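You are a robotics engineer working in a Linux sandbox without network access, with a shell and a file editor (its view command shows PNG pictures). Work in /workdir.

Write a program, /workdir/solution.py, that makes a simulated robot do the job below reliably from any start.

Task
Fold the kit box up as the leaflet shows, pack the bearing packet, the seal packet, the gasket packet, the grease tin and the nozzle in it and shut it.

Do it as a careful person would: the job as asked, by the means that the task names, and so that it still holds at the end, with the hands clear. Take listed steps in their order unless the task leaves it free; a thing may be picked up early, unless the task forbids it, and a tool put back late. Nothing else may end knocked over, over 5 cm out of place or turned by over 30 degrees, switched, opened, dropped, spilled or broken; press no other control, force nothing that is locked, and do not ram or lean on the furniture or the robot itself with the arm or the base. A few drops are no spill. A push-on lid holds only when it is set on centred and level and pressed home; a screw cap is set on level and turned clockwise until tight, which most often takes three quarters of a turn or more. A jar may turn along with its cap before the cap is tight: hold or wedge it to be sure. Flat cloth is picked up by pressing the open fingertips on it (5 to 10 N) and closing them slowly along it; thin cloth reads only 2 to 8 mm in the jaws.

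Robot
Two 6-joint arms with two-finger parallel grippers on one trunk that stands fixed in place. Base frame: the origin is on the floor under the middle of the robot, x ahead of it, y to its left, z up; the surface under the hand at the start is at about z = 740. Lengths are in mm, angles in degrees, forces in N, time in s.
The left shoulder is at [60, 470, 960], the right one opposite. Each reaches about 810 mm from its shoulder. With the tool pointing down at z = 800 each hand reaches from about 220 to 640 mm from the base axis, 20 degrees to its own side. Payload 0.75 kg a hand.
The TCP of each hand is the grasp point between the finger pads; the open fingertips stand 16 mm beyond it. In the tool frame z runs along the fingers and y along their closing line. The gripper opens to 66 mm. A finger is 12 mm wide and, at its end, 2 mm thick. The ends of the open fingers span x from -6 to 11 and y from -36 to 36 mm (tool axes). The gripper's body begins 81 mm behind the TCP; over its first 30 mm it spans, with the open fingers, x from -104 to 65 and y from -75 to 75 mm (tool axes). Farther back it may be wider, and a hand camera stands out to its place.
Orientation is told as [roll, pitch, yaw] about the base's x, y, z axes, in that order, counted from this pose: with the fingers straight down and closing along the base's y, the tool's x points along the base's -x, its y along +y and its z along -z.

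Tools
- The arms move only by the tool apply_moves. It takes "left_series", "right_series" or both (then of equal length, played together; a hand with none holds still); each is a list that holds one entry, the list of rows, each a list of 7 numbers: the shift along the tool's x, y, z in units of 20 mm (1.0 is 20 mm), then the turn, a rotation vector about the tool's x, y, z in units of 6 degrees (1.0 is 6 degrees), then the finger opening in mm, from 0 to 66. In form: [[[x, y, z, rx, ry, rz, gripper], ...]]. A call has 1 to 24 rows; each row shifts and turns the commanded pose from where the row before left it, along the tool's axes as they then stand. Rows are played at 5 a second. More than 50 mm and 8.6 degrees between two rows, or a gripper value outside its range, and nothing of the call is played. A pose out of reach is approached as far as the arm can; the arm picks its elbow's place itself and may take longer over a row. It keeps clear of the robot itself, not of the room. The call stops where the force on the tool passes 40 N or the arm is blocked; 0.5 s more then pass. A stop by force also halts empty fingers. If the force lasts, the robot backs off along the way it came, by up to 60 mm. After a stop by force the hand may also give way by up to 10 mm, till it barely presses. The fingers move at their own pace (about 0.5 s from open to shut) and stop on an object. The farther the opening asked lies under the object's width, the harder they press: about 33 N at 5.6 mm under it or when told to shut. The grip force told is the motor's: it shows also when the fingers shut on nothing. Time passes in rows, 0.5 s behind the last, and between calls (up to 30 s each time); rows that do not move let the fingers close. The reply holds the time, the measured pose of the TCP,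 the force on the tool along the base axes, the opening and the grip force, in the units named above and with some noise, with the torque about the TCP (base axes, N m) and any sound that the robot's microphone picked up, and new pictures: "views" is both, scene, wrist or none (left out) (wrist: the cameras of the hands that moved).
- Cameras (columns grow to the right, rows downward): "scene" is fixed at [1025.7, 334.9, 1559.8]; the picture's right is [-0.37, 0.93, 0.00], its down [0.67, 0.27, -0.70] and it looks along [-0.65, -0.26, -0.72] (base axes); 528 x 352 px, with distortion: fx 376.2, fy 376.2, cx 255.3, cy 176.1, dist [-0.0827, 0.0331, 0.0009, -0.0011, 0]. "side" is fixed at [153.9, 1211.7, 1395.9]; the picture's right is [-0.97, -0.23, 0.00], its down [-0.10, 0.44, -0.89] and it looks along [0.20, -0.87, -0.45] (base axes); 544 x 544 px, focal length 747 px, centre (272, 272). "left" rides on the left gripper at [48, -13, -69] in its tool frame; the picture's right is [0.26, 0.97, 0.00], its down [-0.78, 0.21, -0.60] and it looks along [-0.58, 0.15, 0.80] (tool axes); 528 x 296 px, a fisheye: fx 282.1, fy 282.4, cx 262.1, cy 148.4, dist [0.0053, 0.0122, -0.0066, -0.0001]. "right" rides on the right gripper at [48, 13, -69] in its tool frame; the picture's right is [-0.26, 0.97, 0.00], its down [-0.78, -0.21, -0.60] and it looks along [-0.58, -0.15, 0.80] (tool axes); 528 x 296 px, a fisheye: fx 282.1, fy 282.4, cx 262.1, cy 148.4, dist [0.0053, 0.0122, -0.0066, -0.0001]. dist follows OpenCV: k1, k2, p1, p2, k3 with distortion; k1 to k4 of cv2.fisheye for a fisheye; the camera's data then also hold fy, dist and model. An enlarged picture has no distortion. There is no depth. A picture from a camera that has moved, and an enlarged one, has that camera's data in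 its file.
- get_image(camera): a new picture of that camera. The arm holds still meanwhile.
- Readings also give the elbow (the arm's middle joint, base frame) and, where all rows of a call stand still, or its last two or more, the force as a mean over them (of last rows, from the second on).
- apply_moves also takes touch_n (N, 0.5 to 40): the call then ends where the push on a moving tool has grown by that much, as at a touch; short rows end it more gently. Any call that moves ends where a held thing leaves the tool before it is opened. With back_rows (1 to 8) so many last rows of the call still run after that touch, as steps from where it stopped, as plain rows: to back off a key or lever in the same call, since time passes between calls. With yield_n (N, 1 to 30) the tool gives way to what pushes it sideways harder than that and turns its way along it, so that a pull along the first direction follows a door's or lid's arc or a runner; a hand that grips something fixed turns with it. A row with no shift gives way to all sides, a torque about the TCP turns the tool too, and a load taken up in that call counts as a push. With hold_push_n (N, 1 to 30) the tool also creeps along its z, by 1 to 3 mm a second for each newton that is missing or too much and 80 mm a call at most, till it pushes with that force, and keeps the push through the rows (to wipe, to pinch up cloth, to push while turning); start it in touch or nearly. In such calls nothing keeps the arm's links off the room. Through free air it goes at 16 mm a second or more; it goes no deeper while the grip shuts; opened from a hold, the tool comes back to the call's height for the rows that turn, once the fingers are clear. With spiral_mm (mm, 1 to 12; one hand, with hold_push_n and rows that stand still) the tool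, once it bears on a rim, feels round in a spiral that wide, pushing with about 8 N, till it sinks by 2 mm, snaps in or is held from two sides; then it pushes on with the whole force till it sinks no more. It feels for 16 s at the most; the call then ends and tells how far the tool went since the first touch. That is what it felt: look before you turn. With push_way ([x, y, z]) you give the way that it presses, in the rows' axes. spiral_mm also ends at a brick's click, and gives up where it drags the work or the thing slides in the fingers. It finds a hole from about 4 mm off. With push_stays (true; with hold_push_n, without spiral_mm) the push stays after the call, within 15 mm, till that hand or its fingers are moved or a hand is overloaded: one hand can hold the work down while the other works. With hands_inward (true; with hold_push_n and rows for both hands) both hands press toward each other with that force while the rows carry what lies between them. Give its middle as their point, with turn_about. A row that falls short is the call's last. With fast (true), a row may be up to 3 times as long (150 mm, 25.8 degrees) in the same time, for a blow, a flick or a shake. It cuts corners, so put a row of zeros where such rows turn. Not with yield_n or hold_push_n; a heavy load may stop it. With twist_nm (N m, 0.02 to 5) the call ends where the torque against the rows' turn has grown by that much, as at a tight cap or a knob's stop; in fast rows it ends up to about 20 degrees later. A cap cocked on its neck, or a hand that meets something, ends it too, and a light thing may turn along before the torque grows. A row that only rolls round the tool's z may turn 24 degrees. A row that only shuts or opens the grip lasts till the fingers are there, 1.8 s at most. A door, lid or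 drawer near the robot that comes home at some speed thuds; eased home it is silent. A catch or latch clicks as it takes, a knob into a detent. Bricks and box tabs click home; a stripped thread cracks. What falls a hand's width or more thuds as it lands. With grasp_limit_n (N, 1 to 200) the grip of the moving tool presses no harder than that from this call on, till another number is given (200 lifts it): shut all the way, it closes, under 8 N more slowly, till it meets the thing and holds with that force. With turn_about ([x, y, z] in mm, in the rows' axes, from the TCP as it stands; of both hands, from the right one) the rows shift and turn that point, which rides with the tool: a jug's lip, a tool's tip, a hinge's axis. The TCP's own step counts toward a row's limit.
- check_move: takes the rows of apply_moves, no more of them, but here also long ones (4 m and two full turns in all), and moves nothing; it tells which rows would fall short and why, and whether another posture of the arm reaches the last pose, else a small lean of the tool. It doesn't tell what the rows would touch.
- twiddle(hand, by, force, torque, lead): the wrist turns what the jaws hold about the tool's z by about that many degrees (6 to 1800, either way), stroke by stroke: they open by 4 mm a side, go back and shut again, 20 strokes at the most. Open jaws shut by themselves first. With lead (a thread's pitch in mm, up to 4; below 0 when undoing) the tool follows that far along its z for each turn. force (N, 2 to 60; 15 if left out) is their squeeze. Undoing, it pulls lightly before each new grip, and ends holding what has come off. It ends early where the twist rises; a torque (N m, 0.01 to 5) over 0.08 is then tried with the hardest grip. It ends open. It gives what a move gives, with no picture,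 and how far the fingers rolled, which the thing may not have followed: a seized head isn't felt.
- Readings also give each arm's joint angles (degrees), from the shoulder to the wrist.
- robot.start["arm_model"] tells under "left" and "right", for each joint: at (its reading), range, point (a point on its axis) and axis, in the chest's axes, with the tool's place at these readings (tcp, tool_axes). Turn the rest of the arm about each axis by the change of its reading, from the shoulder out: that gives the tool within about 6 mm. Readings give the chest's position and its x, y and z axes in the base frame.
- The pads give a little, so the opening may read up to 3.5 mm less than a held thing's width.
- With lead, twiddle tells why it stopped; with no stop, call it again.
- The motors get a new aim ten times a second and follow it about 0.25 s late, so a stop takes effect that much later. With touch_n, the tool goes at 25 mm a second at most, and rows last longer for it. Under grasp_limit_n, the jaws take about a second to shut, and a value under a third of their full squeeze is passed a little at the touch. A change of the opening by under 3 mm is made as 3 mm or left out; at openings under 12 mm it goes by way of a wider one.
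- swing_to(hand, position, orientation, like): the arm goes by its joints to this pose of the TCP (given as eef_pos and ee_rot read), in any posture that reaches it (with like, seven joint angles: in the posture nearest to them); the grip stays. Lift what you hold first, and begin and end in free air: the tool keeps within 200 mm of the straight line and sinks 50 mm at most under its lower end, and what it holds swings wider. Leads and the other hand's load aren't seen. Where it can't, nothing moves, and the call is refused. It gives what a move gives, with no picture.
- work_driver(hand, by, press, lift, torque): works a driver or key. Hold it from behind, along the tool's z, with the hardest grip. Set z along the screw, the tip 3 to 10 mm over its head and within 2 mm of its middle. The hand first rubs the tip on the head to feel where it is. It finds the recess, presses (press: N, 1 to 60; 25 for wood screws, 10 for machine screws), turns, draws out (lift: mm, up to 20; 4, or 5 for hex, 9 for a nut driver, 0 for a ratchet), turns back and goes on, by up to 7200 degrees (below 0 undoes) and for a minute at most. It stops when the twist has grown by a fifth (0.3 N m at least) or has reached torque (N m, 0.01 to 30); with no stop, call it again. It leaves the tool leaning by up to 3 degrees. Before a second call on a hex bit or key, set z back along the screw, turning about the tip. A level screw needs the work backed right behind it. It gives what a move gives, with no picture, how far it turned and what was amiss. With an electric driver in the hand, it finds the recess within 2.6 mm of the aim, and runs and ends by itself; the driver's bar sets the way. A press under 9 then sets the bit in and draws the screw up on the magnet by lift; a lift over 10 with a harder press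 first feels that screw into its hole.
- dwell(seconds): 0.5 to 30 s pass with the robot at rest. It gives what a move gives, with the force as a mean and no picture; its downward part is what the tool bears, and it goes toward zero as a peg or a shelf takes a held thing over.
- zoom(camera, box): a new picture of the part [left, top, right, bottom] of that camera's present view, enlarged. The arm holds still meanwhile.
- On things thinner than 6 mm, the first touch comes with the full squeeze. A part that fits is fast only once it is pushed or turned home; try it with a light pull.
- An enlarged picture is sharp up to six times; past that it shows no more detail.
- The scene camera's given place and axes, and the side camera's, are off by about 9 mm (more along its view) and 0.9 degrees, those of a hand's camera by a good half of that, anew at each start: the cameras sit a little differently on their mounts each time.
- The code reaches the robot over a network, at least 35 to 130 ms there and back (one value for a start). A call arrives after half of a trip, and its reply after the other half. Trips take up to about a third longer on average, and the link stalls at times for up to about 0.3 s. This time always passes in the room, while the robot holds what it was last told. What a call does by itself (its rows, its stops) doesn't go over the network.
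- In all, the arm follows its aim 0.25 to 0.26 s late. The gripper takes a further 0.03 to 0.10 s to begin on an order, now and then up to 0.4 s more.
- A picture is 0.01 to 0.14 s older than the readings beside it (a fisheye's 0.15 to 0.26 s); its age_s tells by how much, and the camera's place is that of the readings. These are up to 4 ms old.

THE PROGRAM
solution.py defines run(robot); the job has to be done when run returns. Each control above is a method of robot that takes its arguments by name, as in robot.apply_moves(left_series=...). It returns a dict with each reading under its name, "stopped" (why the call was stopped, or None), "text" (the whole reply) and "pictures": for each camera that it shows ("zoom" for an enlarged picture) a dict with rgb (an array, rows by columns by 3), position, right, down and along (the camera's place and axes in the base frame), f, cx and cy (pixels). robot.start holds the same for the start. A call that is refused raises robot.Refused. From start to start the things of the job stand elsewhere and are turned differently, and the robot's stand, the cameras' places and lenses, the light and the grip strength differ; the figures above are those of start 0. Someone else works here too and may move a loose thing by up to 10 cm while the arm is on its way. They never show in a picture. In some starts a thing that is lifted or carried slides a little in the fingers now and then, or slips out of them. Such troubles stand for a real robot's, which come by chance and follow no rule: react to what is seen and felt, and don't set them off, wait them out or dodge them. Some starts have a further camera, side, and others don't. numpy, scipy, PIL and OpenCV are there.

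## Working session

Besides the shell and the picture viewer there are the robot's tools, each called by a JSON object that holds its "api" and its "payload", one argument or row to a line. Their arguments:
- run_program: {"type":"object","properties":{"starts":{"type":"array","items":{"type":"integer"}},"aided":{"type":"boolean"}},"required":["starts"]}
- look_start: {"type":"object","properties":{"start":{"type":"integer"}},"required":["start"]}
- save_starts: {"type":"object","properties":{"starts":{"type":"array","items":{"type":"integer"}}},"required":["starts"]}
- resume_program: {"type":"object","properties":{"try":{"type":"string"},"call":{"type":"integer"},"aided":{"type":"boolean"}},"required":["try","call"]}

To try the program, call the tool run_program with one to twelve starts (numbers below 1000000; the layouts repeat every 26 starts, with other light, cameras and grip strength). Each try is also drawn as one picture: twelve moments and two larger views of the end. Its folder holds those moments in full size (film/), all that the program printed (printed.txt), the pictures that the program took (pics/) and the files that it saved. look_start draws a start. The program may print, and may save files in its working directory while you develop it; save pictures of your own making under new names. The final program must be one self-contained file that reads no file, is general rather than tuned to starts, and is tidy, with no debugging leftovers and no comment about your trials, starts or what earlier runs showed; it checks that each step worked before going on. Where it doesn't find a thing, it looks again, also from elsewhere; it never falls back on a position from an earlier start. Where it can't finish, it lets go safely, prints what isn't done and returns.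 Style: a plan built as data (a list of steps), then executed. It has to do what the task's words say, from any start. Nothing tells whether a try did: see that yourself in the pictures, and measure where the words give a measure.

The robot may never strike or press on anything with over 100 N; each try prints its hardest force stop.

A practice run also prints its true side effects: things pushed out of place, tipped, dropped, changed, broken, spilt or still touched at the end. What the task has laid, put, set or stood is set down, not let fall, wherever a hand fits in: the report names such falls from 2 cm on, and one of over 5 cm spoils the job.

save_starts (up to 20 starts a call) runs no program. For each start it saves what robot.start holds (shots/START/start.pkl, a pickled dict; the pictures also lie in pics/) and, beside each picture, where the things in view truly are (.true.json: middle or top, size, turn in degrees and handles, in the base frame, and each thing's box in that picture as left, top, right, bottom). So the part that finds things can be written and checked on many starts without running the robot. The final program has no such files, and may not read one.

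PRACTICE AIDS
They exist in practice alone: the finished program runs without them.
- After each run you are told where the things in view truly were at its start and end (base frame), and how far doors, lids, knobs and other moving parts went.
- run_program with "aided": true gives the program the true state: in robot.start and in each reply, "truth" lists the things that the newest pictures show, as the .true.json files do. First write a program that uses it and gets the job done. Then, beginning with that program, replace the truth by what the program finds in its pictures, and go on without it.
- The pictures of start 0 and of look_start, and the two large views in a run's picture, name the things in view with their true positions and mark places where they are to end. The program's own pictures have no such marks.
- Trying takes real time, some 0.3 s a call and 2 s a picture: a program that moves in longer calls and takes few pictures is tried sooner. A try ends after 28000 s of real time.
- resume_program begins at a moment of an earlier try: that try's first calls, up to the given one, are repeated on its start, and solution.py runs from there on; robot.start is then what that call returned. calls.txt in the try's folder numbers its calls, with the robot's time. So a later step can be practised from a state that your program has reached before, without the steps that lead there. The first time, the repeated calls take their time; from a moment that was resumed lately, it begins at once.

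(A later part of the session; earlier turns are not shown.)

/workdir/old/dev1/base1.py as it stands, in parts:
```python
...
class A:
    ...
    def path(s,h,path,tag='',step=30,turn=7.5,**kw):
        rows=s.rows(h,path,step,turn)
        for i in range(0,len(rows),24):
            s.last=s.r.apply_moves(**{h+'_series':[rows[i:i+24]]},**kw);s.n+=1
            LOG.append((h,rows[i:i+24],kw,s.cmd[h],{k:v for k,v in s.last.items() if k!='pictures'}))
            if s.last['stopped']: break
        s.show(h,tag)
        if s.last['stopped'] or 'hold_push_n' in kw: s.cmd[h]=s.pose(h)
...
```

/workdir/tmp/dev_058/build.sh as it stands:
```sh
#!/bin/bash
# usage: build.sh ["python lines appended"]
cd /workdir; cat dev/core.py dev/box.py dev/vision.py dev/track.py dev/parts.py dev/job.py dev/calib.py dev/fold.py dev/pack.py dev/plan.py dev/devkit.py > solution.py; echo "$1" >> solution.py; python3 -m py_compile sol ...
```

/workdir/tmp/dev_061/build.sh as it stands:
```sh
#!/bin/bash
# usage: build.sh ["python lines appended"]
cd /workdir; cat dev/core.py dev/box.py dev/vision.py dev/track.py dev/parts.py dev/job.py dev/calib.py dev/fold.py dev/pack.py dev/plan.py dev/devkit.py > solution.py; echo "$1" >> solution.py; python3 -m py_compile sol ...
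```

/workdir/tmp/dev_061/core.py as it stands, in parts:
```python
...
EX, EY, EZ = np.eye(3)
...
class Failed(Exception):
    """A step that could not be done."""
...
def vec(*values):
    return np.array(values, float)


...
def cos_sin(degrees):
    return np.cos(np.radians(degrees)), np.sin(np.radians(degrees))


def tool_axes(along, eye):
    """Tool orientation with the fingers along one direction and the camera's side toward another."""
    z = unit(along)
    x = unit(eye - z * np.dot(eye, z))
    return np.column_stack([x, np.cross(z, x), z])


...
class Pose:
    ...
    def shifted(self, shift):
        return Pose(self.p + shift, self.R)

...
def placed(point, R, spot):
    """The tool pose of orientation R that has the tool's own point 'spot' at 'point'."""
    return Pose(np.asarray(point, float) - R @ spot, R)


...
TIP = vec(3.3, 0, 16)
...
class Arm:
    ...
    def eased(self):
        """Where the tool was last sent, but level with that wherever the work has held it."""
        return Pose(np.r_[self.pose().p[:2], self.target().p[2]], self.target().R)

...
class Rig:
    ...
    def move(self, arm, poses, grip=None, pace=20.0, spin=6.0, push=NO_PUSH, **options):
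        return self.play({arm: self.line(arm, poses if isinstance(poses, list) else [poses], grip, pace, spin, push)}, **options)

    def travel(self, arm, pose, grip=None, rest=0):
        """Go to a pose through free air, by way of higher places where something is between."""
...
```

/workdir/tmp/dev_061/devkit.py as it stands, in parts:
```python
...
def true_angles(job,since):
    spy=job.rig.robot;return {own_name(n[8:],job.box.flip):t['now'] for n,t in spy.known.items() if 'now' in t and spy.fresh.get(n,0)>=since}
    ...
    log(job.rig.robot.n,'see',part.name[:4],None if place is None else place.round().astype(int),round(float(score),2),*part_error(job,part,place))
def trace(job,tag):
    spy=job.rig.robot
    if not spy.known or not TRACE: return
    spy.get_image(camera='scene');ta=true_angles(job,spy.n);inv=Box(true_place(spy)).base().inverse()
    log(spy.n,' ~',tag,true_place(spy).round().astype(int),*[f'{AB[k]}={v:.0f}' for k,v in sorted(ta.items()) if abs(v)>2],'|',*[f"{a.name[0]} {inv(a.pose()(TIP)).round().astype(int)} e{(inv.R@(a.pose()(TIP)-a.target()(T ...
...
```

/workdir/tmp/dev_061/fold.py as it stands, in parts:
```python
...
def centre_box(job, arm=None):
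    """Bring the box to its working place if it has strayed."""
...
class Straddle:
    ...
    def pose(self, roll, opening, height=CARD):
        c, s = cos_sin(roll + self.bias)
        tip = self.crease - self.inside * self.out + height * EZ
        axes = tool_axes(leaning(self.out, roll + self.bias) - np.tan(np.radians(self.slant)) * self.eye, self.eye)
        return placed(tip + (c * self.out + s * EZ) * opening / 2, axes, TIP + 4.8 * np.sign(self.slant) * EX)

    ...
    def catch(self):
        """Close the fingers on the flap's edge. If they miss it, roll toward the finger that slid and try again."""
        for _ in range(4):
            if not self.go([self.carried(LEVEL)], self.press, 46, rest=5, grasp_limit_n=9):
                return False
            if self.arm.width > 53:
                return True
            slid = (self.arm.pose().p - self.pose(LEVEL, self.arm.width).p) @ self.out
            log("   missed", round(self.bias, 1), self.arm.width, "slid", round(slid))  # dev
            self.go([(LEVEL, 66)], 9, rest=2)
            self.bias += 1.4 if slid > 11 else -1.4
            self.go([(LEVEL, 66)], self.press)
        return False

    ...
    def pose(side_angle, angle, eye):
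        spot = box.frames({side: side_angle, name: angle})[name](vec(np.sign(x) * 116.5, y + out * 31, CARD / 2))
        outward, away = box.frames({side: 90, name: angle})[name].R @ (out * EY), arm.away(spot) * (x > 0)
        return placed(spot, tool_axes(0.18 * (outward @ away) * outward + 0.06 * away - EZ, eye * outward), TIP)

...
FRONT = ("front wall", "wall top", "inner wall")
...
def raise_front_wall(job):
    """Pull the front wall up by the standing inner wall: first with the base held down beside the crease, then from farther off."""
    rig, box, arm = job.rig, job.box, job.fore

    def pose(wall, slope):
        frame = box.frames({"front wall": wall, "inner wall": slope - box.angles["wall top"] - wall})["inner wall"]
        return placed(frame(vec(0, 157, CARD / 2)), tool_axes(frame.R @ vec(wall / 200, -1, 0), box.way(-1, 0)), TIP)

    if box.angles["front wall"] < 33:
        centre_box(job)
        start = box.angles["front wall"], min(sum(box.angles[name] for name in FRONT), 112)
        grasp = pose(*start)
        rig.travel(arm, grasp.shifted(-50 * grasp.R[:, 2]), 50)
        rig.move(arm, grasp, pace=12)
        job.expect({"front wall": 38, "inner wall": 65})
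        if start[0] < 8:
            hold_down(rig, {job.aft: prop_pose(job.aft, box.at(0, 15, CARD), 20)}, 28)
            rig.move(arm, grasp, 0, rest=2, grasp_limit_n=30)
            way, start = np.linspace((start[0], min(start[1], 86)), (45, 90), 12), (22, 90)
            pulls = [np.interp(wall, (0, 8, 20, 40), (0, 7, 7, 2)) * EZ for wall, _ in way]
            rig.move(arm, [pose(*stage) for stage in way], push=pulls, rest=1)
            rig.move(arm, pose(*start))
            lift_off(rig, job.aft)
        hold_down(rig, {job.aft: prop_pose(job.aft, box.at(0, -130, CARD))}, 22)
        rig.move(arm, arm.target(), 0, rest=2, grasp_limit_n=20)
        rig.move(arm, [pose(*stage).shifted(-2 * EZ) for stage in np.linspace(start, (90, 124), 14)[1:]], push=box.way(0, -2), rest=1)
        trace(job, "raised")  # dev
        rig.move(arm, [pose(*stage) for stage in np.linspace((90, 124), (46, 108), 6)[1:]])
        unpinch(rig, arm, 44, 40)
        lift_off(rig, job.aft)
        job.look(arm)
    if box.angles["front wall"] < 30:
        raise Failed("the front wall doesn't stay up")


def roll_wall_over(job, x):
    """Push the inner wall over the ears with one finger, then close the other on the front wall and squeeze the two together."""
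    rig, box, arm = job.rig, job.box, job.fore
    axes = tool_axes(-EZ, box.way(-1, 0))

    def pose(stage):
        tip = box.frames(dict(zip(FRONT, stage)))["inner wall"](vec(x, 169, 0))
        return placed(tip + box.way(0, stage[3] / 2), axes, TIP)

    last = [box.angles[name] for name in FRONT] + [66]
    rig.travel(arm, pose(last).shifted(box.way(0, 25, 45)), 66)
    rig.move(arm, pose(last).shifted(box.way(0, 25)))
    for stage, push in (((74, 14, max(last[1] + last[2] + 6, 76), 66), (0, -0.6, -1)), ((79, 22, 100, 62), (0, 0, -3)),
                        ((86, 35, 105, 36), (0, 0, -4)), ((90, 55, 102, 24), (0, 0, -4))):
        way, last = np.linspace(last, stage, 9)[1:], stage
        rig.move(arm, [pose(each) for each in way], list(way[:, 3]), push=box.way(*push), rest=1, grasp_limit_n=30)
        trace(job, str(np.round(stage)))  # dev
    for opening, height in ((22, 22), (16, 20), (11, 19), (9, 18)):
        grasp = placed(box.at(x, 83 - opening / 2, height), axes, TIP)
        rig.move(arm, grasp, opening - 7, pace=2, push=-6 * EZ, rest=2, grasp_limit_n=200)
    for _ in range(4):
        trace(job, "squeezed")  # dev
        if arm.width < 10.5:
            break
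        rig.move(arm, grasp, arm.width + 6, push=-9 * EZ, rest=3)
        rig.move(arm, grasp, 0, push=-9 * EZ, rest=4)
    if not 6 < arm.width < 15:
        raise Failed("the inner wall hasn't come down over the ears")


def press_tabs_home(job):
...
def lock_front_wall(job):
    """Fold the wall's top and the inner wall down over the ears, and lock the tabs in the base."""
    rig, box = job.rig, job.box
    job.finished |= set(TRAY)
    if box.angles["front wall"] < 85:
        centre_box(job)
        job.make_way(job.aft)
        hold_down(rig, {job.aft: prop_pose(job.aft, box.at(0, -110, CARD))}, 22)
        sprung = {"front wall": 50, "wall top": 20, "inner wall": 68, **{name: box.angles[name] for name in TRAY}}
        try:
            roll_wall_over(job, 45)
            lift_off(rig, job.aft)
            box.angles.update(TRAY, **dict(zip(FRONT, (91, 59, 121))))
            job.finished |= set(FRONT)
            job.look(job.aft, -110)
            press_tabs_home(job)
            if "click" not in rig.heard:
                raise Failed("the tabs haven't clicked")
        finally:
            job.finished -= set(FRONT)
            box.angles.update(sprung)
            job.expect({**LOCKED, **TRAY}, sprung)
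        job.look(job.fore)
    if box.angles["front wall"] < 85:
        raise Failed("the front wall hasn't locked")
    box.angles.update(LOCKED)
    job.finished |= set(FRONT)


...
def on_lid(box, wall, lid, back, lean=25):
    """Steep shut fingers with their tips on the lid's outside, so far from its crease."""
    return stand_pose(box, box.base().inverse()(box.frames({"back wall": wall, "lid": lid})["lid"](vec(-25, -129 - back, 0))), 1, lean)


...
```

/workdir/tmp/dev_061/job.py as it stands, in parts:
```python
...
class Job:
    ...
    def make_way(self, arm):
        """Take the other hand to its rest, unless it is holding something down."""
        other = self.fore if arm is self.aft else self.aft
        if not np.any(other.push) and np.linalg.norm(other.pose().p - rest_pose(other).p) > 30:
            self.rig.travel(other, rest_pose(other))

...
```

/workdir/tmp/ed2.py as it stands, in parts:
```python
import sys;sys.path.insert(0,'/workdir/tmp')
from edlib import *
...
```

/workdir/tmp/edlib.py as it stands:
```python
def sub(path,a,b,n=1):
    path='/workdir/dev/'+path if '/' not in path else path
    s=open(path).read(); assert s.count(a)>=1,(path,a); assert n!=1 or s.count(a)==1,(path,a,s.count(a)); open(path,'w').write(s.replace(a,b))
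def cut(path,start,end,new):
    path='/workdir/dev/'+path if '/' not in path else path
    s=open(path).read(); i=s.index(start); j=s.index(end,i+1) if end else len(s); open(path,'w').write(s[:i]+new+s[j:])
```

View /workdir/runs/061_start10/film.png

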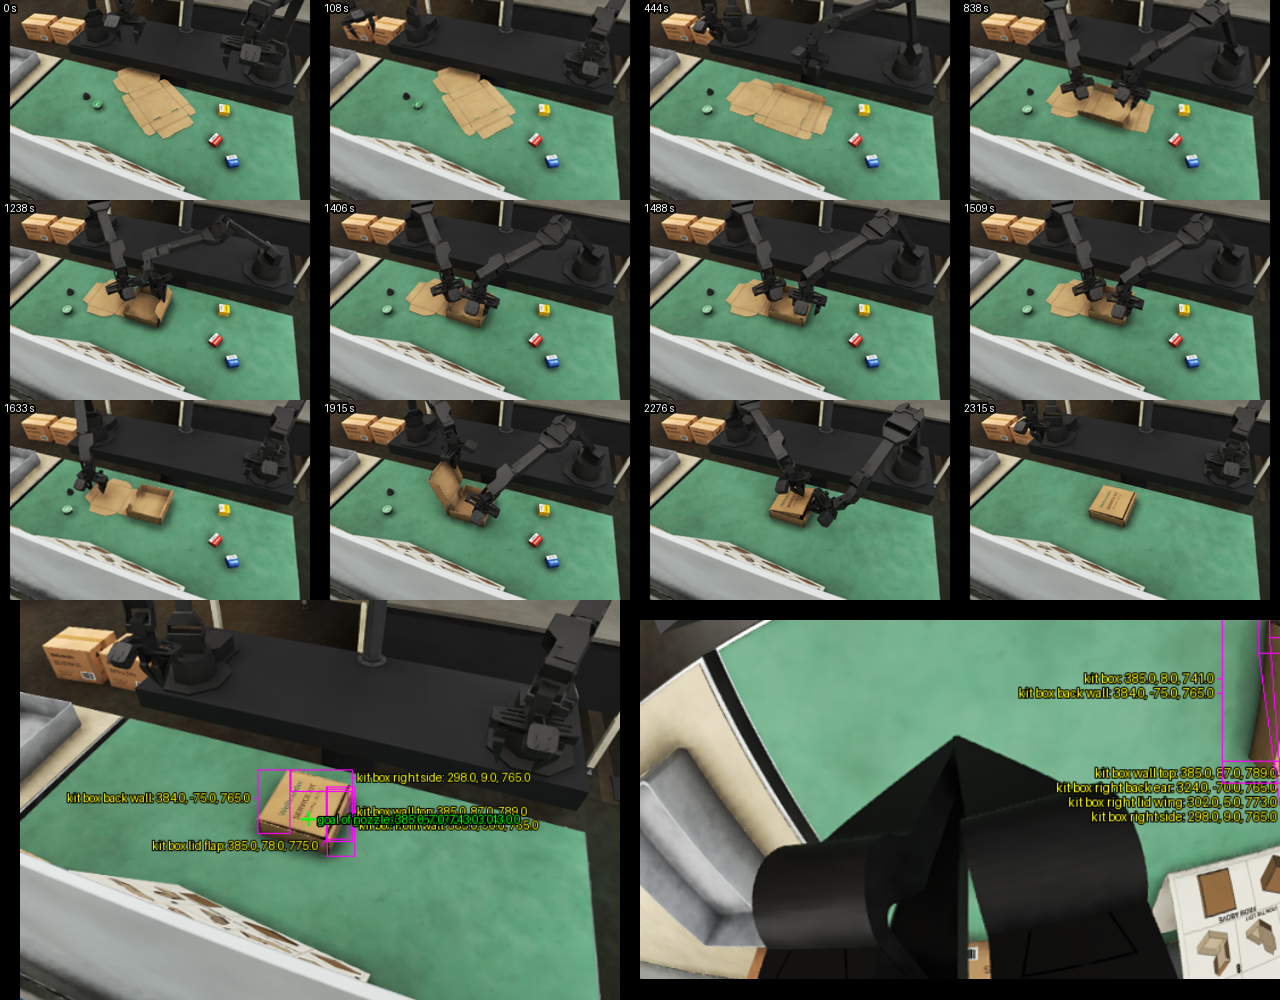

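```bash
cd /workdir; cat > tmp/ed3.py <<'EOF'
import sys;sys.path.insert(0,'/workdir/tmp')
from edlib import *
F='fold.py'
cut(F,'def roll_wall_over','    for opening, height in ((22, 22)','''def roll_wall_over(job, x):
    """Stand the front wall up with one fingertip and fold the inner wall down over the ears with the other, then squeeze the two together."""
    rig, box, arm = job.rig, job.box, job.fore
    wall, top, inner = (box.angles[name] for name in FRONT)
    axes, push = tool_axes(-EZ, box.way(-1, 0)), box.way(0, -2.2)

    def stage(wall, top, inner, up, lean=None, opening=66):
        frames = box.frames(dict(zip(FRONT, (wall, top, inner))))
        outer = frames["front wall"](vec(x, 81.5 + up, 0))
        across = frames["inner wall"](vec(x, 165, 0)) - outer if lean is None else opening * box.way(0, *cos_sin(180 - lean))
        return placed(outer + across / 2, tool_axes(np.cross(across, box.way(box.flip, 0)), box.way(-1, 0)), TIP), np.linalg.norm(across)

    lean = float(np.clip(46 + 0.6 * (76 - top - inner), 38, 56))
    way = [stage(angle, top, inner, 42, lean)[0] for angle in np.linspace(wall - 12, 83, 12)]
    rig.travel(arm, way[0].shifted(-50 * way[0].R[:, 2]), 66)
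    rig.move(arm, way[0], pace=12)
    rig.move(arm, way[1:], push=[push * share for share in np.linspace(0.1, 1, 11)], rest=2)
    for _ in range(2):
        trace(job, "stood")  # dev
        miss = (way[-1](TIP) - arm.pose()(TIP)) @ box.way(0, 1)
        if abs(miss) > 1.3:
            push = push + box.way(0, np.clip(miss / 3.5, -1.5, 1.5))
            rig.move(arm, way[-1], push=push, rest=2)
    rig.move(arm, way[-1], 45, push=push, rest=2, grasp_limit_n=30)
    last = (83, top, inner, 42)
    for corner, press in (((83, 14, max(inner, 102), 42), 2.5), ((86, 16, 122, 36), 4), ((90, 20, 132, 27), 4)):
        (poses, openings), last = zip(*(stage(*each) for each in np.linspace(last, corner, 6))), corner
        rig.move(arm, list(poses), list(openings), push=push - press * EZ, rest=2)
        trace(job, str(np.round(corner)))  # dev
''')
sub(F,'min(sum(box.angles[name] for name in FRONT), 112)','min(sum(box.angles[name] for name in FRONT), 80 if box.angles["front wall"] < 8 else 112)')
sub(F,'np.linspace((start[0], min(start[1], 86)), (45, 90), 12)','np.linspace(start, (45, 90), 12)')
sub(F,'''    if box.angles["front wall"] < 33:
        centre_box(job)''','''    if box.angles["front wall"] < 33 or box.angles["wall top"] + box.angles["inner wall"] > 90:
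        centre_box(job)''')
sub(F,'''    if box.angles["front wall"] < 30:
        raise Failed("the front wall doesn't stay up")''','''    if box.angles["front wall"] < 25:
        raise Failed("the front wall doesn't stay up")''')
sub(F,'''    if box.angles["front wall"] < 85:
        centre_box(job)
''','''    if box.angles["front wall"] < 85:
        raise_front_wall(job)
        centre_box(job)
''')
sub(F,'sprung = {"front wall": 50, "wall top": 20, "inner wall": 68,','sprung = {"front wall": 50, "wall top": 14, "inner wall": 80,')
sub(F,'''    for _ in range(4):
        trace(job, "squeezed")  # dev
        if arm.width < 10.5:
            break''','''    for _ in range(4):
        trace(job, "squeezed")  # dev
        if not 10.5 < arm.width < 24:
            break''')
sub('devkit.py','''def trace(job,tag):
    spy=job.rig.robot
    if not spy.known or not TRACE: return
    spy.get_image(camera='scene');ta=true_angles(job,spy.n);''','''def trace(job,tag,*cams):
    spy=job.rig.robot
    if not spy.known or not TRACE: return
    for c in ('scene',)+cams: spy.get_image(camera=c)
    ta=true_angles(job,spy.n-len(cams));''')
EOF
python3 tmp/ed3.py
cat > tmp/x2.py <<'EOF'
def lidtest(job):
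    rig, box, fore, aft = job.rig, job.box, job.fore, job.aft
    job.make_way(aft)
    for back,press,drag in ((125,8,-4),(125,22,0),(140,14,0),(125,8,3)):
        P=on_lid(box,89,91,back)
        rig.travel(aft,P.shifted(40*EZ),0)
        rig.move(aft,P,pace=4,push=-3*EZ,rest=1)
        rig.move(aft,P,push=box.way(0,drag,-press),rest=3)
        trace(job,f'LT {back} {press} {drag}',aft.name)
        rig.move(aft,[aft.eased(),aft.eased().shifted(4*EZ)],pace=1,rest=2)
        trace(job,'LT  eased',aft.name)
        rig.move(aft,aft.eased().shifted(40*EZ),pace=4,rest=2)
        trace(job,'LT  free',aft.name)
HOOKS={25:lidtest}
EOF
dev/build.sh "$(cat tmp/x2.py)"; python3 tmp/dry.py 0 15; grep -c . /tmp/dry/log0.txt; for s in 0 2 5 10 15; do echo "#### $s"; sed -n '/^== 15 /,/^== 24 /p' runs/061_start$s/log.txt | grep -v "slide miss\|   lift\|   fold\|pinch\|   down\|   carry" | sed -E 's/ (FBE|NBE|FFE|NFE|IW|WT|FW|NS|FS)=[0-9\/!]*//g; s/ e \[[^]]*\]//; s/hand out of reach, approached as far as the arm can//; s/ w0.0 g[0-9.]*//g; s/ +/ /g' | grep "!\|TROUBLE\|tight\|WIDE" | cut -c1-150; done
```

```text
0 END @416 3s cpu 4 rows 3363 tops ['38/0'] 
   14:TROUBLE 412 fold the wall top and the inner wall down till the tabs click - the left hand can't reach [452.  56. 738.] ['roll_wall_over:1532']
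15 END @520 7s cpu 8 rows 4165 tops ['38/0', '38/0', '38/0', '38/0', '38/0'] 
   14:TROUBLE 516 fold the wall top and the inner wall down till the tabs click - the right hand can't reach [443. -44. 738.] ['roll_wall_over:1532']
60
#### 0
 !! 877 stopped in row 15 (right hand): the held thing left the tool; the commanded pose is now the measured one
 !! 917 stopped in row 1 (right hand): the force on the tool passed its limit at 43 N (the readings are from after the stop); th
1031 look r [402 3 -3] 0.89 BW=18/19 LID=2/nan FL=77/62! Nw=97/90!
1045 look r [401 4 -3] 0.87 BW=36/38 LID=11/9 FL=77/66! Nw=97/90!
1074 look l [402 5 -3] 0.92 FL=77/66! Nw=97/90!
1101 look l [402 5 -3] 0.91 FL=77/66! Nw=97/90!
1132 look l [402 4 -3] 0.92 FL=77/66! Nw=97/90!
1162 look r [402 4 -3] 0.96 FL=77/66! Nw=97/90!
1186 look r [403 4 -3] 0.97 FL=77/66! Nw=97/90!
#### 2
 !! 765 stopped in row 4 (right hand): the held thing left the tool; the commanded pose is now the measured one
 !! 824 stopped in row 14 (right hand): the force on the tool passed its limit at 40 N (the readings are from after the stop); t
 !! 858 stopped in row 14 (right hand): the force on the tool passed its limit at 48 N (the readings are from after the stop); t
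918 look r [386 -3 -4] 0.83 BW=17/20 LID=3/nan FL=80/64!
932 look r [387 -1 -3] 0.86 BW=36/38 LID=12/9 FL=80/67!
960 look l [386 -2 -4] 0.82 FL=80/67!
991 look l [386 -2 -4] 0.83 FL=80/67!
1021 look l [386 -2 -4] 0.82 FL=80/67!
1048 look r [387 -2 -4] 0.92 FL=80/67!
1078 look r [387 -2 -4] 0.91 FL=80/67!
#### 5
 !! 746 stopped in row 16 (right hand): the force on the tool passed its limit at 40 N (the readings are from after the stop); t
 !! 816 stopped in row 14 (right hand): the force on the tool passed its limit at 48 N (the readings are from after the stop); t
879 look r [389 -4 -2] 0.82 Fw=95/94 Nw=104/89!
898 look r [391 -5 -3] 0.85 BW=31/32 LID=-16/nan Nw=104/89!
912 look r [390 -2 -3] 0.87 BW=37/40 LID=6/2 Nw=104/89!
942 look l [391 -4 -3] 0.76 Nw=104/89!
991 look l [391 -4 -3] 0.76 Nw=104/89!
1019 look l [390 -4 -3] 0.76 Nw=104/89!
1050 look r [390 -4 -2] 0.83 Nw=104/89!
1078 look r [391 -5 -3] 0.82 Nw=104/89!
#### 10
 !! 742 stopped in row 14 (right hand): the force on the tool passed its limit at 40 N (the readings are from after the stop); t
 !! 759 stopped in row 19 (right hand): the force on the tool passed its limit at 40 N (the readings are from after the stop); t
 !! 795 stopped in row 16 (right hand): the force on the tool passed its limit at 40 N (the readings are from after the stop); t
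 !! 827 stopped in row 14 (right hand): the force on the tool passed its limit at 50 N (the readings are from after the stop); t
 !! 845 stopped in row 15 (right hand): the held thing left the tool; the commanded pose is now the measured one
893 look r [389 6 -1] 0.88 BW=19/20 LID=1/nan FL=81/64!
907 look r [390 6 -1] 0.92 BW=36/38 LID=12/10 FL=81/68!
938 look l [390 4 -2] 0.9 FL=81/68!
970 look l [390 4 -2] 0.9 FL=81/68!
997 look l [390 5 -2] 0.9 FL=81/68!
1025 look r [389 5 -1] 0.96 FL=81/68!
1056 look r [390 5 -1] 0.94 FL=81/68!
#### 15
 !! 843 stopped in row 16 (left hand): the force on the tool passed its limit at 40 N (the readings are from after the stop); th
 !! 875 stopped in row 14 (left hand): the force on the tool passed its limit at 49 N (the readings are from after the stop); th
969 look l [396 2 183] 0.87 BW=19/21 LID=1/nan FL=80/63!
983 look l [397 2 183] 0.83 BW=36/38 LID=11/9 FL=80/66!
1015 look l [395 -2 183] 0.94 FL=80/66!
1044 look l [395 -2 183] 0.95 FL=80/66!
1076 look l [395 -1 183] 0.95 FL=80/66!
1104 look r [395 -2 182] 0.91 FL=80/66!
1133 look r [395 -2 182] 0.91 FL=80/66!
```

```bash
cd /workdir; sed -i 's/np.cross(across, box.way(box.flip, 0))/np.cross(box.way(box.flip, 0), across)/' dev/fold.py; dev/build.sh "$(cat tmp/x2.py)"; python3 tmp/dry.py 0 15; for s in 0 5 10; do echo "#### $s"; sed -n '/^== 15 /,/^== 18 /p' runs/061_start$s/log.txt | grep -v "slide miss" | sed -E 's/ (FBE|NBE|FFE|NFE|IW|WT|FW|NS|FS)=[0-9\/!]*//g; s/ e \[[^]]*\]//; s/: the force on the tool passed its limit at//; s/\(the readings.*//; s/ +/ /g' | cut -c1-90 | tr '\n' ';'; echo; done
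```

```text
0 END @863 7s cpu 7 rows 6942 tops ['38/0', '59/0', '59/0', '59/0', '78/0', '83/0']
15 END @992 15s cpu 15 rows 8039 tops ['38/0', '38/0', '38/0', '38/0', '38/0', '95/0', '63/0', '78/0', '59/0', '59/0']
#### 0
== 15 @786 1673s crease the lid flap; lift 0 11 19 caught 60.8 end 44.8 8.8;804 look r [407 20 -3] 0.96 FL=30/30;819 look r [395 3 0] 0.94 ; fold 29 142 end 13.8 0.1;834 look r [397 4 -1] 0.94 FL=77/78;== 16 @835 1774s crease the near wing; lift 0 11 17 caught 61.4 end 47.4 8.0;853 look r [406 4 1] 0.94 Nw=37/37; fold 32 158 end 12.5 16.2;870 look r [409 6 3] 0.94 Nw=85/84; !! 877 stopped in row 15 (right hand): the held thing left the tool; the commanded pose i; fold 40 162 end 9.9 30.7;887 look r [414 10 3] 0.94 Nw=98/96;== 17 @888 1870s crease the far wing;909 look r [394 0 1] 0.94 ; !! 917 stopped in row 1 (right hand) 43 N ;926 look r [395 -1 1] 0.94 Fw=1/1; lift 0 18 33 caught 58.2 end 33.0 0.0;943 look r [393 -3 0] 0.94 Fw=15/15; lift 0 18 26 caught 59.8 end 36.5 9.3;959 look r [382 -4 -2] 0.95 Fw=37/36; fold 32 158 end 9.6 1.9;974 look r [379 -3 -5] 0.95 Fw=66/64;994 look r [401 3 -2] 0.96 ; fold 40 162 end 12.2 5.1;1009 look r [402 3 -3] 0.96 Fw=90/89;== 18 @1010 2087s fold the back wall up;
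#### 5
== 15 @724 1606s crease the lid flap;739 look r [395 -6 0] 0.88 ; !! 746 stopped in row 16 (right hand) 40 N ; lift 0 11 20 caught 59.0 end 39.6 0.1;755 look r [397 11 0] 0.89 FL=32/32; fold 30 142 end 14.8 0.1;772 look r [397 11 0] 0.9 FL=83/84;== 16 @773 1701s crease the near wing; lift 0 11 17 caught 64.8 end 47.9 7.4;791 look r [398 11 0] 0.92 Nw=41/42; fold 34 162 end 11.9 13.0;808 look r [401 14 0] 0.94 Nw=89/89;== 17 @809 1766s crease the far wing; !! 816 stopped in row 14 (right hand) 48 N ; lift 0 11 33 caught 60.8 end 42.1 0.1;825 look r [399 16 -2] 0.93 Fw=31/30;847 look r [393 -4 0] 0.92 ; fold 29 150 end 13.0 3.3;862 look r [389 -4 -2] 0.93 Fw=66/65; fold 40 162 end 10.8 0.0;879 look r [389 -4 -2] 0.82 Fw=95/94 Nw=104/89!;== 18 @880 1890s fold the back wall up;
#### 10
== 15 @731 1579s crease the lid flap; !! 742 stopped in row 14 (right hand) 40 N ; lift 0 11 20 caught 60.6 end 59.5 0.2;751 look r [389 -6 0] 0.95 FL=28/28; !! 759 stopped in row 19 (right hand) 40 N ; fold 28 142 end 48.1 0.2;768 look r [393 4 0] 0.95 FL=42/42; fold 34 142 end 15.2 0.0;784 look r [395 4 0] 0.95 FL=81/80;== 16 @785 1679s crease the near wing; !! 795 stopped in row 16 (right hand) 40 N ; lift 0 11 17 caught 61.8 end 43.2 0.1;804 look r [397 5 2] 0.96 Nw=35/35; fold 31 155 end 12.3 6.4;819 look r [398 6 1] 0.96 Nw=88/88;== 17 @820 1745s crease the far wing; !! 827 stopped in row 14 (right hand) 50 N ; lift 0 11 33 caught 61.2 end 53.7 0.3;836 look r [398 6 1] 0.96 Fw=31/29; !! 845 stopped in row 15 (right hand): the held thing left the tool; the commanded pose i; fold 29 150 end 10.9 0.1;855 look r [385 6 -1] 0.96 Fw=58/56; fold 40 162 end 11.2 0.4;870 look r [388 5 -1] 0.97 Fw=92/92;== 18 @871 1848s fold the back wall up;
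```

{"api": "run_program", "payload": {
  "starts": [1,10,17,24,7],
  "aided": true
}}

```text
start 1: the program ran to its end; ended at 2366 s after 1116 calls; force stops 3, the hardest at 40 N; side effects: none; picture: runs/062_start1/film.png
truly, at the start (base frame, mm): kit box middle [414.0, 128.0, 741.0], turned -156.0 degrees; bearing packet middle [665.0, 352.0, 754.0], turned -160.0 degrees; kit box inside top [414.0, 127.0, 743.0], turned -156.0 degrees; seal packet middle [365.0, 356.0, 753.0], turned -67.0 degrees; gasket packet middle [541.0, 308.0, 749.0], turned -144.0 degrees; grease tin middle [656.0, -299.0, 751.0], turned -83.0 degrees; nozzle middle [434.0, -235.0, 755.0], turned -120.0 degrees; kit box inner wall middle [348.0, 273.0, 741.0], turned to 0.0 degrees (shut 90.0, open 0.0); kit box wall top middle [359.0, 249.0, 741.0], turned to -0.0 degrees (shut 90.0, open 0.0); kit box right back ear middle [357.0, -12.0, 741.0], turned to 0.0 degrees (shut 90.0, open 0.0); kit box front wall middle [370.0, 224.0, 741.0], turned to -0.0 degrees (shut 90.0, open 0.0); kit box right lid wing middle [409.0, -103.0, 741.0], turned to 0.0 degrees (shut 90.0, open 0.0); kit box left front ear middle [470.0, 272.0, 741.0], turned to -0.0 degrees (shut 90.0, open 0.0); kit box right side middle [313.0, 83.0, 741.0], turned to 0.0 degrees (shut 90.0, open 0.0); kit box right front ear middle [269.0, 181.0, 741.0], turned to -0.0 degrees (shut 90.0, open 0.0); kit box back wall middle [457.0, 33.0, 741.0], turned to -0.0 degrees (shut 90.0, open 0.0)
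truly, at the end (base frame, mm): kit box middle [399.0, -3.0, 741.0], turned 176.0 degrees; bearing packet middle [355.0, 18.0, 757.0], turned 176.0 degrees; kit box inside top [399.0, -5.0, 743.0], turned 176.0 degrees; seal packet middle [405.0, 19.0, 756.0], turned -94.0 degrees; gasket packet middle [453.0, 14.0, 752.0], turned -93.0 degrees; nozzle middle [425.0, -41.0, 758.0], turned -63.0 degrees; kit box right front ear middle [347.0, 79.0, 765.0], turned to 89.6 degrees (shut 90.0, open 0.0); kit box right back ear middle [334.0, -78.0, 765.0], turned to 89.5 degrees (shut 90.0, open 0.0); kit box wall top middle [404.0, 75.0, 789.0], turned to 83.1 degrees (shut 90.0, open 0.0); kit box back wall middle [393.0, -86.0, 765.0], turned to 87.3 degrees (shut 90.0, open 0.0); kit box front wall middle [404.0, 78.0, 765.0], turned to 89.4 degrees (shut 90.0, open 0.0); kit box inner wall middle [404.0, 71.0, 766.0], turned to 95.9 degrees (shut 90.0, open 0.0); kit box lid flap middle [403.0, 67.0, 768.0], turned to 86.4 degrees (shut 90.0, open 0.0); kit box left back ear middle [454.0, -86.0, 765.0], turned to 89.4 degrees (shut 90.0, open 0.0); kit box left front ear middle [461.0, 71.0, 765.0], turned to 89.6 degrees (shut 90.0, open 0.0); kit box right side middle [312.0, 2.0, 765.0], turned to 89.6 degrees (shut 90.0, open 0.0)
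truly, parts that move: kit box inner wall turns from 90 (shut) to 0 (open) degrees: 0 at the start, 0 to 154.5 on the way, 95.9 at the end; kit box wall top turns from 90 (shut) to 0 (open) degrees: -0 at the start, -0.3 to 83.8 on the way, 83.1 at the end; kit box right back ear turns from 90 (shut) to 0 (open) degrees: 0 at the start, -19 to 168.3 on the way, 89.5 at the end; kit box front wall turns from 90 (shut) to 0 (open) degrees: -0 at the start, -3.8 to 90.9 on the way, 89.4 at the end; kit box right lid wing turns from 90 (shut) to 0 (open) degrees: 0 at the start, 0 to 154.2 on the way, 87.7 at the end; kit box left front ear turns from 90 (shut) to 0 (open) degrees: -0 at the start, -7.1 to 169.5 on the way, 89.6 at the end; kit box right side turns from 90 (shut) to 0 (open) degrees: 0 at the start, 0 to 144.7 on the way, 89.6 at the end; kit box right front ear turns from 90 (shut) to 0 (open) degrees: -0 at the start, -18.6 to 166 on the way, 89.6 at the end
The box is folded, packed and shut.

start 10: the program ran to its end; ended at 2515 s after 1236 calls; force stops 4, the hardest at 41 N; side effects: none; picture: runs/062_start10/film.png
truly, at the start (base frame, mm): kit box middle [354.0, 15.0, 741.0], turned 141.0 degrees; bearing packet middle [295.0, 320.0, 754.0], turned 11.0 degrees; kit box inside top [353.0, 14.0, 743.0], turned 141.0 degrees; seal packet middle [542.0, 386.0, 753.0], turned -61.0 degrees; gasket packet middle [466.0, 311.0, 749.0], turned -26.0 degrees; grease tin middle [468.0, -243.0, 751.0], turned 179.0 degrees; nozzle middle [434.0, -328.0, 755.0], turned 122.0 degrees; kit box left back ear middle [374.0, -136.0, 741.0], turned to 0.0 degrees (shut 90.0, open 0.0); kit box back wall middle [288.0, -67.0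, 741.0], turned to -0.0 degrees (shut 90.0, open 0.0); kit box left lid wing middle [301.0, -210.0, 741.0], turned to 0.0 degrees (shut 90.0, open 0.0); kit box lid middle [225.0, -145.0, 741.0], turned to -0.0 degrees (shut 90.0, open 0.0); kit box left side middle [440.0, -54.0, 741.0], turned to 0.0 degrees (shut 90.0, open 0.0); kit box right back ear middle [203.0, 3.0, 741.0], turned to 0.0 degrees (shut 90.0, open 0.0); kit box right lid wing middle [145.0, -84.0, 741.0], turned to 0.0 degrees (shut 90.0, open 0.0); kit box lid flap middle [165.0, -219.0, 741.0], turned to 0.0 degrees (shut 90.0, open 0.0); kit box right front ear middle [336.0, 168.0, 741.0], turned to -0.0 degrees (shut 90.0, open 0.0)
truly, at the end (base frame, mm): kit box middle [383.0, 176.0, 741.0], turned 179.0 degrees; bearing packet middle [335.0, 193.0, 757.0], turned -2.0 degrees; kit box inside top [383.0, 174.0, 743.0], turned 179.0 degrees; seal packet middle [388.0, 192.0, 756.0], turned -92.0 degrees; gasket packet middle [434.0, 184.0, 752.0], turned -91.0 degrees; grease tin middle [354.0, 132.0, 754.0], turned -127.0 degrees; nozzle middle [410.0, 137.0, 758.0], turned -165.0 degrees; kit box wall top middle [384.0, 254.0, 789.0], turned to 83.3 degrees (shut 90.0, open 0.0); kit box right front ear middle [327.0, 255.0, 765.0], turned to 89.6 degrees (shut 90.0, open 0.0); kit box front wall middle [384.0, 257.0, 765.0], turned to 89.4 degrees (shut 90.0, open 0.0); kit box inner wall middle [384.0, 250.0, 766.0], turned to 95.7 degrees (shut 90.0, open 0.0); kit box left front ear middle [442.0, 253.0, 765.0], turned to 89.6 degrees (shut 90.0, open 0.0); kit box right side middle [296.0, 177.0, 765.0], turned to 89.5 degrees (shut 90.0, open 0.0); kit box lid flap middle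 [382.0, 112.0, 923.0], turned to 88.9 degrees (shut 90.0, open 0.0); kit box right lid wing middle [299.0, 98.0, 851.0], turned to 87.7 degrees (shut 90.0, open 0.0); kit box left side middle [470.0, 174.0, 765.0], turned to 89.4 degrees (shut 90.0, open 0.0)
truly, parts that move: kit box left back ear turns from 90 (shut) to 0 (open) degrees: 0 at the start, -11.3 to 167.8 on the way, 88 at the end; kit box back wall turns from 90 (shut) to 0 (open) degrees: -0 at the start, -1.5 to 64.7 on the way, 48.2 at the end; kit box left lid wing turns from 90 (shut) to 0 (open) degrees: 0 at the start, 0 to 170.9 on the way, 91.1 at the end; kit box lid turns from 90 (shut) to 0 (open) degrees: -0 at the start, -36.3 to 92.1 on the way, 53.2 at the end; kit box left side turns from 90 (shut) to 0 (open) degrees: 0 at the start, 0 to 142.3 on the way, 89.4 at the end; kit box right back ear turns from 90 (shut) to 0 (open) degrees: 0 at the start, -24.2 to 166 on the way, 87.3 at the end; kit box right lid wing turns from 90 (shut) to 0 (open) degrees: 0 at the start, -0.1 to 160.1 on the way, 87.7 at the end; kit box lid flap turns from 90 (shut) to 0 (open) degrees: 0 at the start, 0 to 159.6 on the way, 88.9 at the end
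fold the wall top and the inner wall down till the tabs click: the tabs haven't clicked
The box is folded, packed and shut.

start 17: the program ran to its end; ended at 2408 s after 1113 calls; force stops 1, the hardest at 55 N; side effects: none; picture: runs/062_start17/film.png
truly, at the start (base frame, mm): kit box middle [476.0, -178.0, 741.0], turned -7.0 degrees; bearing packet middle [448.0, 353.0, 754.0], turned -79.0 degrees; kit box inside top [476.0, -176.0, 743.0], turned -7.0 degrees; seal packet middle [646.0, 195.0, 753.0], turned 106.0 degrees; gasket packet middle [737.0, 253.0, 749.0], turned -147.0 degrees; grease tin middle [371.0, -440.0, 751.0], turned 45.0 degrees; nozzle middle [446.0, -493.0, 755.0], turned 159.0 degrees; kit box left lid wing middle [401.0, 41.0, 741.0], turned to 0.0 degrees (shut 90.0, open 0.0); kit box left side middle [367.0, -165.0, 741.0], turned to 0.0 degrees (shut 90.0, open 0.0); kit box left back ear middle [379.0, -61.0, 741.0], turned to 0.0 degrees (shut 90.0, open 0.0); kit box lid flap middle [511.0, 121.0, 741.0], turned to 0.0 degrees (shut 90.0, open 0.0); kit box lid middle [500.0, 26.0, 741.0], turned to 0.0 degrees (shut 90.0, open 0.0); kit box left front ear middle [354.0, -271.0, 741.0], turned to -0.0 degrees (shut 90.0, open 0.0); kit box back wall middle [489.0, -73.0, 741.0], turned to -0.0 degrees (shut 90.0, open 0.0); kit box front wall middle [464.0, -282.0, 741.0], turned to -0.0 degrees (shut 90.0, open 0.0); kit box wall top middle [461.0, -309.0, 741.0], turned to -0.0 degrees (shut 90.0, open 0.0)
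truly, at the end (base frame, mm): kit box middle [379.0, 5.0, 741.0], turned 4.0 degrees; bearing packet middle [328.0, 19.0, 757.0], turned -86.0 degrees; kit box inside top [379.0, 6.0, 743.0], turned 4.0 degrees; seal packet middle [382.0, 24.0, 756.0], turned 93.0 degrees; gasket packet middle [433.0, 23.0, 752.0], turned -84.0 degrees; grease tin middle [351.0, -34.0, 754.0], turned 139.0 degrees; nozzle middle [406.0, -34.0, 758.0], turned -108.0 degrees; kit box left back ear middle [314.0, 79.0, 765.0], turned to 89.4 degrees (shut 90.0, open 0.0); kit box back wall middle [374.0, 87.0, 765.0], turned to 87.7 degrees (shut 90.0, open 0.0); kit box left front ear middle [328.0, -78.0, 765.0], turned to 89.6 degrees (shut 90.0, open 0.0); kit box wall top middle [385.0, -74.0, 789.0], turned to 80.5 degrees (shut 90.0, open 0.0); kit box right back ear middle [434.0, 87.0, 765.0], turned to 89.4 degrees (shut 90.0, open 0.0); kit box front wall middle [385.0, -77.0, 765.0], turned to 89.5 degrees (shut 90.0, open 0.0); kit box inner wall middle [385.0, -70.0, 766.0], turned to 98.5 degrees (shut 90.0, open 0.0); kit box lid flap middle [384.0, -65.0, 763.0], turned to 85.0 degrees (shut 90.0, open 0.0); kit box right front ear middle [442.0, -69.0, 765.0], turned to 89.6 degrees (shut 90.0, open 0.0)
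truly, parts that move: kit box left lid wing turns from 90 (shut) to 0 (open) degrees: 0 at the start, -9.3 to 156 on the way, 87.8 at the end; kit box left side turns from 90 (shut) to 0 (open) degrees: 0 at the start, 0 to 144.4 on the way, 89.6 at the end; kit box left back ear turns from 90 (shut) to 0 (open) degrees: 0 at the start, -18 to 164.8 on the way, 89.4 at the end; kit box lid flap turns from 90 (shut) to 0 (open) degrees: 0 at the start, 0 to 152.5 on the way, 85 at the end; kit box lid turns from 90 (shut) to 0 (open) degrees: 0 at the start, -43.6 to 94.8 on the way, 94.8 at the end; kit box left front ear turns from 90 (shut) to 0 (open) degrees: -0 at the start, -17.6 to 166 on the way, 89.6 at the end; kit box back wall turns from 90 (shut) to 0 (open) degrees: -0 at the start, -6.9 to 90.3 on the way, 87.7 at the end; kit box front wall turns from 90 (shut) to 0 (open) degrees: -0 at the start, -2.4 to 91.1 on the way, 89.5 at the end
pack the gasket packet: a finger has come down on the gasket packet
shut the lid: the lid isn't shut
The box is folded, packed and shut.

start 24: the program ran to its end; ended at 2340 s after 1141 calls; force stops 1, the hardest at 48 N; side effects: none; picture: runs/062_start24/film.png
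truly, at the start (base frame, mm): kit box middle [345.0, 45.0, 741.0], turned 156.0 degrees; bearing packet middle [283.0, 408.0, 754.0], turned -10.0 degrees; kit box inside top [345.0, 43.0, 743.0], turned 156.0 degrees; seal packet middle [368.0, 389.0, 753.0], turned -48.0 degrees; gasket packet middle [482.0, 331.0, 749.0], turned 25.0 degrees; grease tin middle [336.0, -327.0, 751.0], turned -10.0 degrees; nozzle middle [459.0, -208.0, 755.0], turned 45.0 degrees; kit box back wall middle [303.0, -52.0, 741.0], turned to -0.0 degrees (shut 90.0, open 0.0); kit box left back ear middle [404.0, -95.0, 741.0], turned to 0.0 degrees (shut 90.0, open 0.0); kit box lid middle [263.0, -143.0, 741.0], turned to -0.0 degrees (shut 90.0, open 0.0); kit box left lid wing middle [354.0, -186.0, 741.0], turned to 0.0 degrees (shut 90.0, open 0.0); kit box left side middle [446.0, 1.0, 741.0], turned to 0.0 degrees (shut 90.0, open 0.0); kit box right back ear middle [203.0, -7.0, 741.0], turned to 0.0 degrees (shut 90.0, open 0.0); kit box right lid wing middle [170.0, -106.0, 741.0], turned to 0.0 degrees (shut 90.0, open 0.0); kit box right side middle [244.0, 89.0, 741.0], turned to 0.0 degrees (shut 90.0, open 0.0); kit box inner wall middle [409.0, 190.0, 741.0], turned to 0.0 degrees (shut 90.0, open 0.0)
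truly, at the end (base frame, mm): kit box middle [393.0, -5.0, 741.0], turned 178.0 degrees; bearing packet middle [346.0, 16.0, 757.0], turned -3.0 degrees; kit box inside top [393.0, -6.0, 743.0], turned 178.0 degrees; seal packet middle [401.0, 20.0, 756.0], turned -2.0 degrees; gasket packet middle [448.0, 12.0, 752.0], turned 90.0 degrees; grease tin middle [361.0, -42.0, 754.0], turned 46.0 degrees; nozzle middle [418.0, -41.0, 758.0], turned 96.0 degrees; kit box right back ear middle [331.0, -81.0, 765.0], turned to 89.4 degrees (shut 90.0, open 0.0); kit box back wall middle [391.0, -87.0, 765.0], turned to 87.3 degrees (shut 90.0, open 0.0); kit box right front ear middle [338.0, 76.0, 765.0], turned to 89.6 degrees (shut 90.0, open 0.0); kit box wall top middle [396.0, 74.0, 789.0], turned to 84.1 degrees (shut 90.0, open 0.0); kit box front wall middle [396.0, 77.0, 765.0], turned to 89.4 degrees (shut 90.0, open 0.0); kit box inner wall middle [396.0, 70.0, 766.0], turned to 95.0 degrees (shut 90.0, open 0.0); kit box lid flap middle [395.0, 66.0, 770.0], turned to 87.1 degrees (shut 90.0, open 0.0); kit box left back ear middle [451.0, -85.0, 765.0], turned to 89.4 degrees (shut 90.0, open 0.0); kit box left front ear middle [453.0, 72.0, 765.0], turned to 89.6 degrees (shut 90.0, open 0.0)
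truly, parts that move: kit box back wall turns from 90 (shut) to 0 (open) degrees: -0 at the start, -2.3 to 90.3 on the way, 87.3 at the end; kit box left back ear turns from 90 (shut) to 0 (open) degrees: 0 at the start, -12 to 168.7 on the way, 89.4 at the end; kit box lid turns from 90 (shut) to 0 (open) degrees: -0 at the start, -43.8 to 94.1 on the way, 92.5 at the end; kit box left lid wing turns from 90 (shut) to 0 (open) degrees: 0 at the start, 0 to 156.6 on the way, 87.7 at the end; kit box left side turns from 90 (shut) to 0 (open) degrees: 0 at the start, -0.1 to 142.4 on the way, 89.4 at the end; kit box right back ear turns from 90 (shut) to 0 (open) degrees: 0 at the start, -24.6 to 165.7 on the way, 89.4 at the end; kit box right lid wing turns from 90 (shut) to 0 (open) degrees: 0 at the start, 0 to 158.8 on the way, 87.7 at the end; kit box right side turns from 90 (shut) to 0 (open) degrees: 0 at the start, 0 to 146.7 on the way, 89.5 at the end
fold the wall top and the inner wall down till the tabs click: the tabs haven't clicked
The box is folded, packed and shut.

start 7: the program ran to its end; ended at 2790 s after 1315 calls; force stops 2, the hardest at 45 N; side effects: none; picture: runs/062_start7/film.png
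truly, at the start (base frame, mm): kit box middle [483.0, 64.0, 741.0], turned 154.0 degrees; bearing packet middle [449.0, 368.0, 754.0], turned 148.0 degrees; kit box inside top [482.0, 62.0, 743.0], turned 154.0 degrees; seal packet middle [687.0, 334.0, 753.0], turned -67.0 degrees; gasket packet middle [559.0, 312.0, 749.0], turned 19.0 degrees; grease tin middle [576.0, -328.0, 751.0], turned 137.0 degrees; nozzle middle [346.0, -302.0, 755.0], turned 117.0 degrees; kit box right front ear middle [432.0, 209.0, 741.0], turned to -0.0 degrees (shut 90.0, open 0.0); kit box right side middle [384.0, 112.0, 741.0], turned to 0.0 degrees (shut 90.0, open 0.0); kit box right lid wing middle [301.0, -79.0, 741.0], turned to 0.0 degrees (shut 90.0, open 0.0); kit box lid middle [392.0, -121.0, 741.0], turned to 0.0 degrees (shut 90.0, open 0.0); kit box right back ear middle [338.0, 18.0, 741.0], turned to 0.0 degrees (shut 90.0, open 0.0); kit box front wall middle [529.0, 158.0, 741.0], turned to -0.0 degrees (shut 90.0, open 0.0); kit box wall top middle [541.0, 182.0, 741.0], turned to -0.0 degrees (shut 90.0, open 0.0); kit box lid flap middle [350.0, -206.0, 741.0], turned to 0.0 degrees (shut 90.0, open 0.0); kit box inner wall middle [553.0, 206.0, 741.0], turned to 0.0 degrees (shut 90.0, open 0.0)
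truly, at the end (base frame, mm): kit box middle [395.0, -5.0, 741.0], turned 177.0 degrees; bearing packet middle [350.0, 15.0, 757.0], turned 175.0 degrees; kit box inside top [395.0, -7.0, 743.0], turned 177.0 degrees; grease tin middle [355.0, -39.0, 754.0], turned -162.0 degrees; nozzle middle [422.0, -44.0, 758.0], turned 169.0 degrees; kit box right back ear middle [330.0, -80.0, 765.0], turned to 89.4 degrees (shut 90.0, open 0.0); kit box right front ear middle [342.0, 77.0, 765.0], turned to 89.6 degrees (shut 90.0, open 0.0); kit box back wall middle [390.0, -88.0, 765.0], turned to 87.4 degrees (shut 90.0, open 0.0); kit box wall top middle [400.0, 73.0, 789.0], turned to 87.4 degrees (shut 90.0, open 0.0); kit box front wall middle [400.0, 77.0, 765.0], turned to 89.4 degrees (shut 90.0, open 0.0); kit box inner wall middle [399.0, 70.0, 766.0], turned to 91.8 degrees (shut 90.0, open 0.0); kit box left back ear middle [450.0, -87.0, 765.0], turned to 89.4 degrees (shut 90.0, open 0.0); kit box lid flap middle [399.0, 65.0, 766.0], turned to 85.6 degrees (shut 90.0, open 0.0); kit box lid middle [394.0, -12.0, 787.0], turned to 94.0 degrees (shut 90.0, open 0.0); kit box right lid wing middle [312.0, -4.0, 768.0], turned to 88.6 degrees (shut 90.0, open 0.0); kit box right side middle [308.0, 0.0, 765.0], turned to 89.7 degrees (shut 90.0, open 0.0)
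truly, parts that move: kit box right front ear turns from 90 (shut) to 0 (open) degrees: -0 at the start, -22.8 to 165.9 on the way, 89.6 at the end; kit box right side turns from 90 (shut) to 0 (open) degrees: 0 at the start, 0 to 146.1 on the way, 89.7 at the end; kit box right lid wing turns from 90 (shut) to 0 (open) degrees: 0 at the start, -7.2 to 168.1 on the way, 88.6 at the end; kit box lid turns from 90 (shut) to 0 (open) degrees: 0 at the start, -38.7 to 95.1 on the way, 94 at the end; kit box right back ear turns from 90 (shut) to 0 (open) degrees: 0 at the start, -23.2 to 165.1 on the way, 89.4 at the end; kit box front wall turns from 90 (shut) to 0 (open) degrees: -0 at the start, -2.6 to 91.9 on the way, 89.4 at the end; kit box wall top turns from 90 (shut) to 0 (open) degrees: -0 at the start, -0.3 to 89.1 on the way, 87.4 at the end; kit box lid flap turns from 90 (shut) to 0 (open) degrees: 0 at the start, 0 to 153.6 on the way, 85.6 at the end
fold the wall top and the inner wall down till the tabs click: stopped in row 6 (left hand): the force on the tool passed its limit at 40 N (the readings are from after the stop); the commanded pose is now the measured one
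fold the wall top and the inner wall down till the tabs click: the tabs haven't clicked
shut the lid: the lid isn't shut
shut the lid: the lid isn't shut
The box is folded, packed and shut.
```

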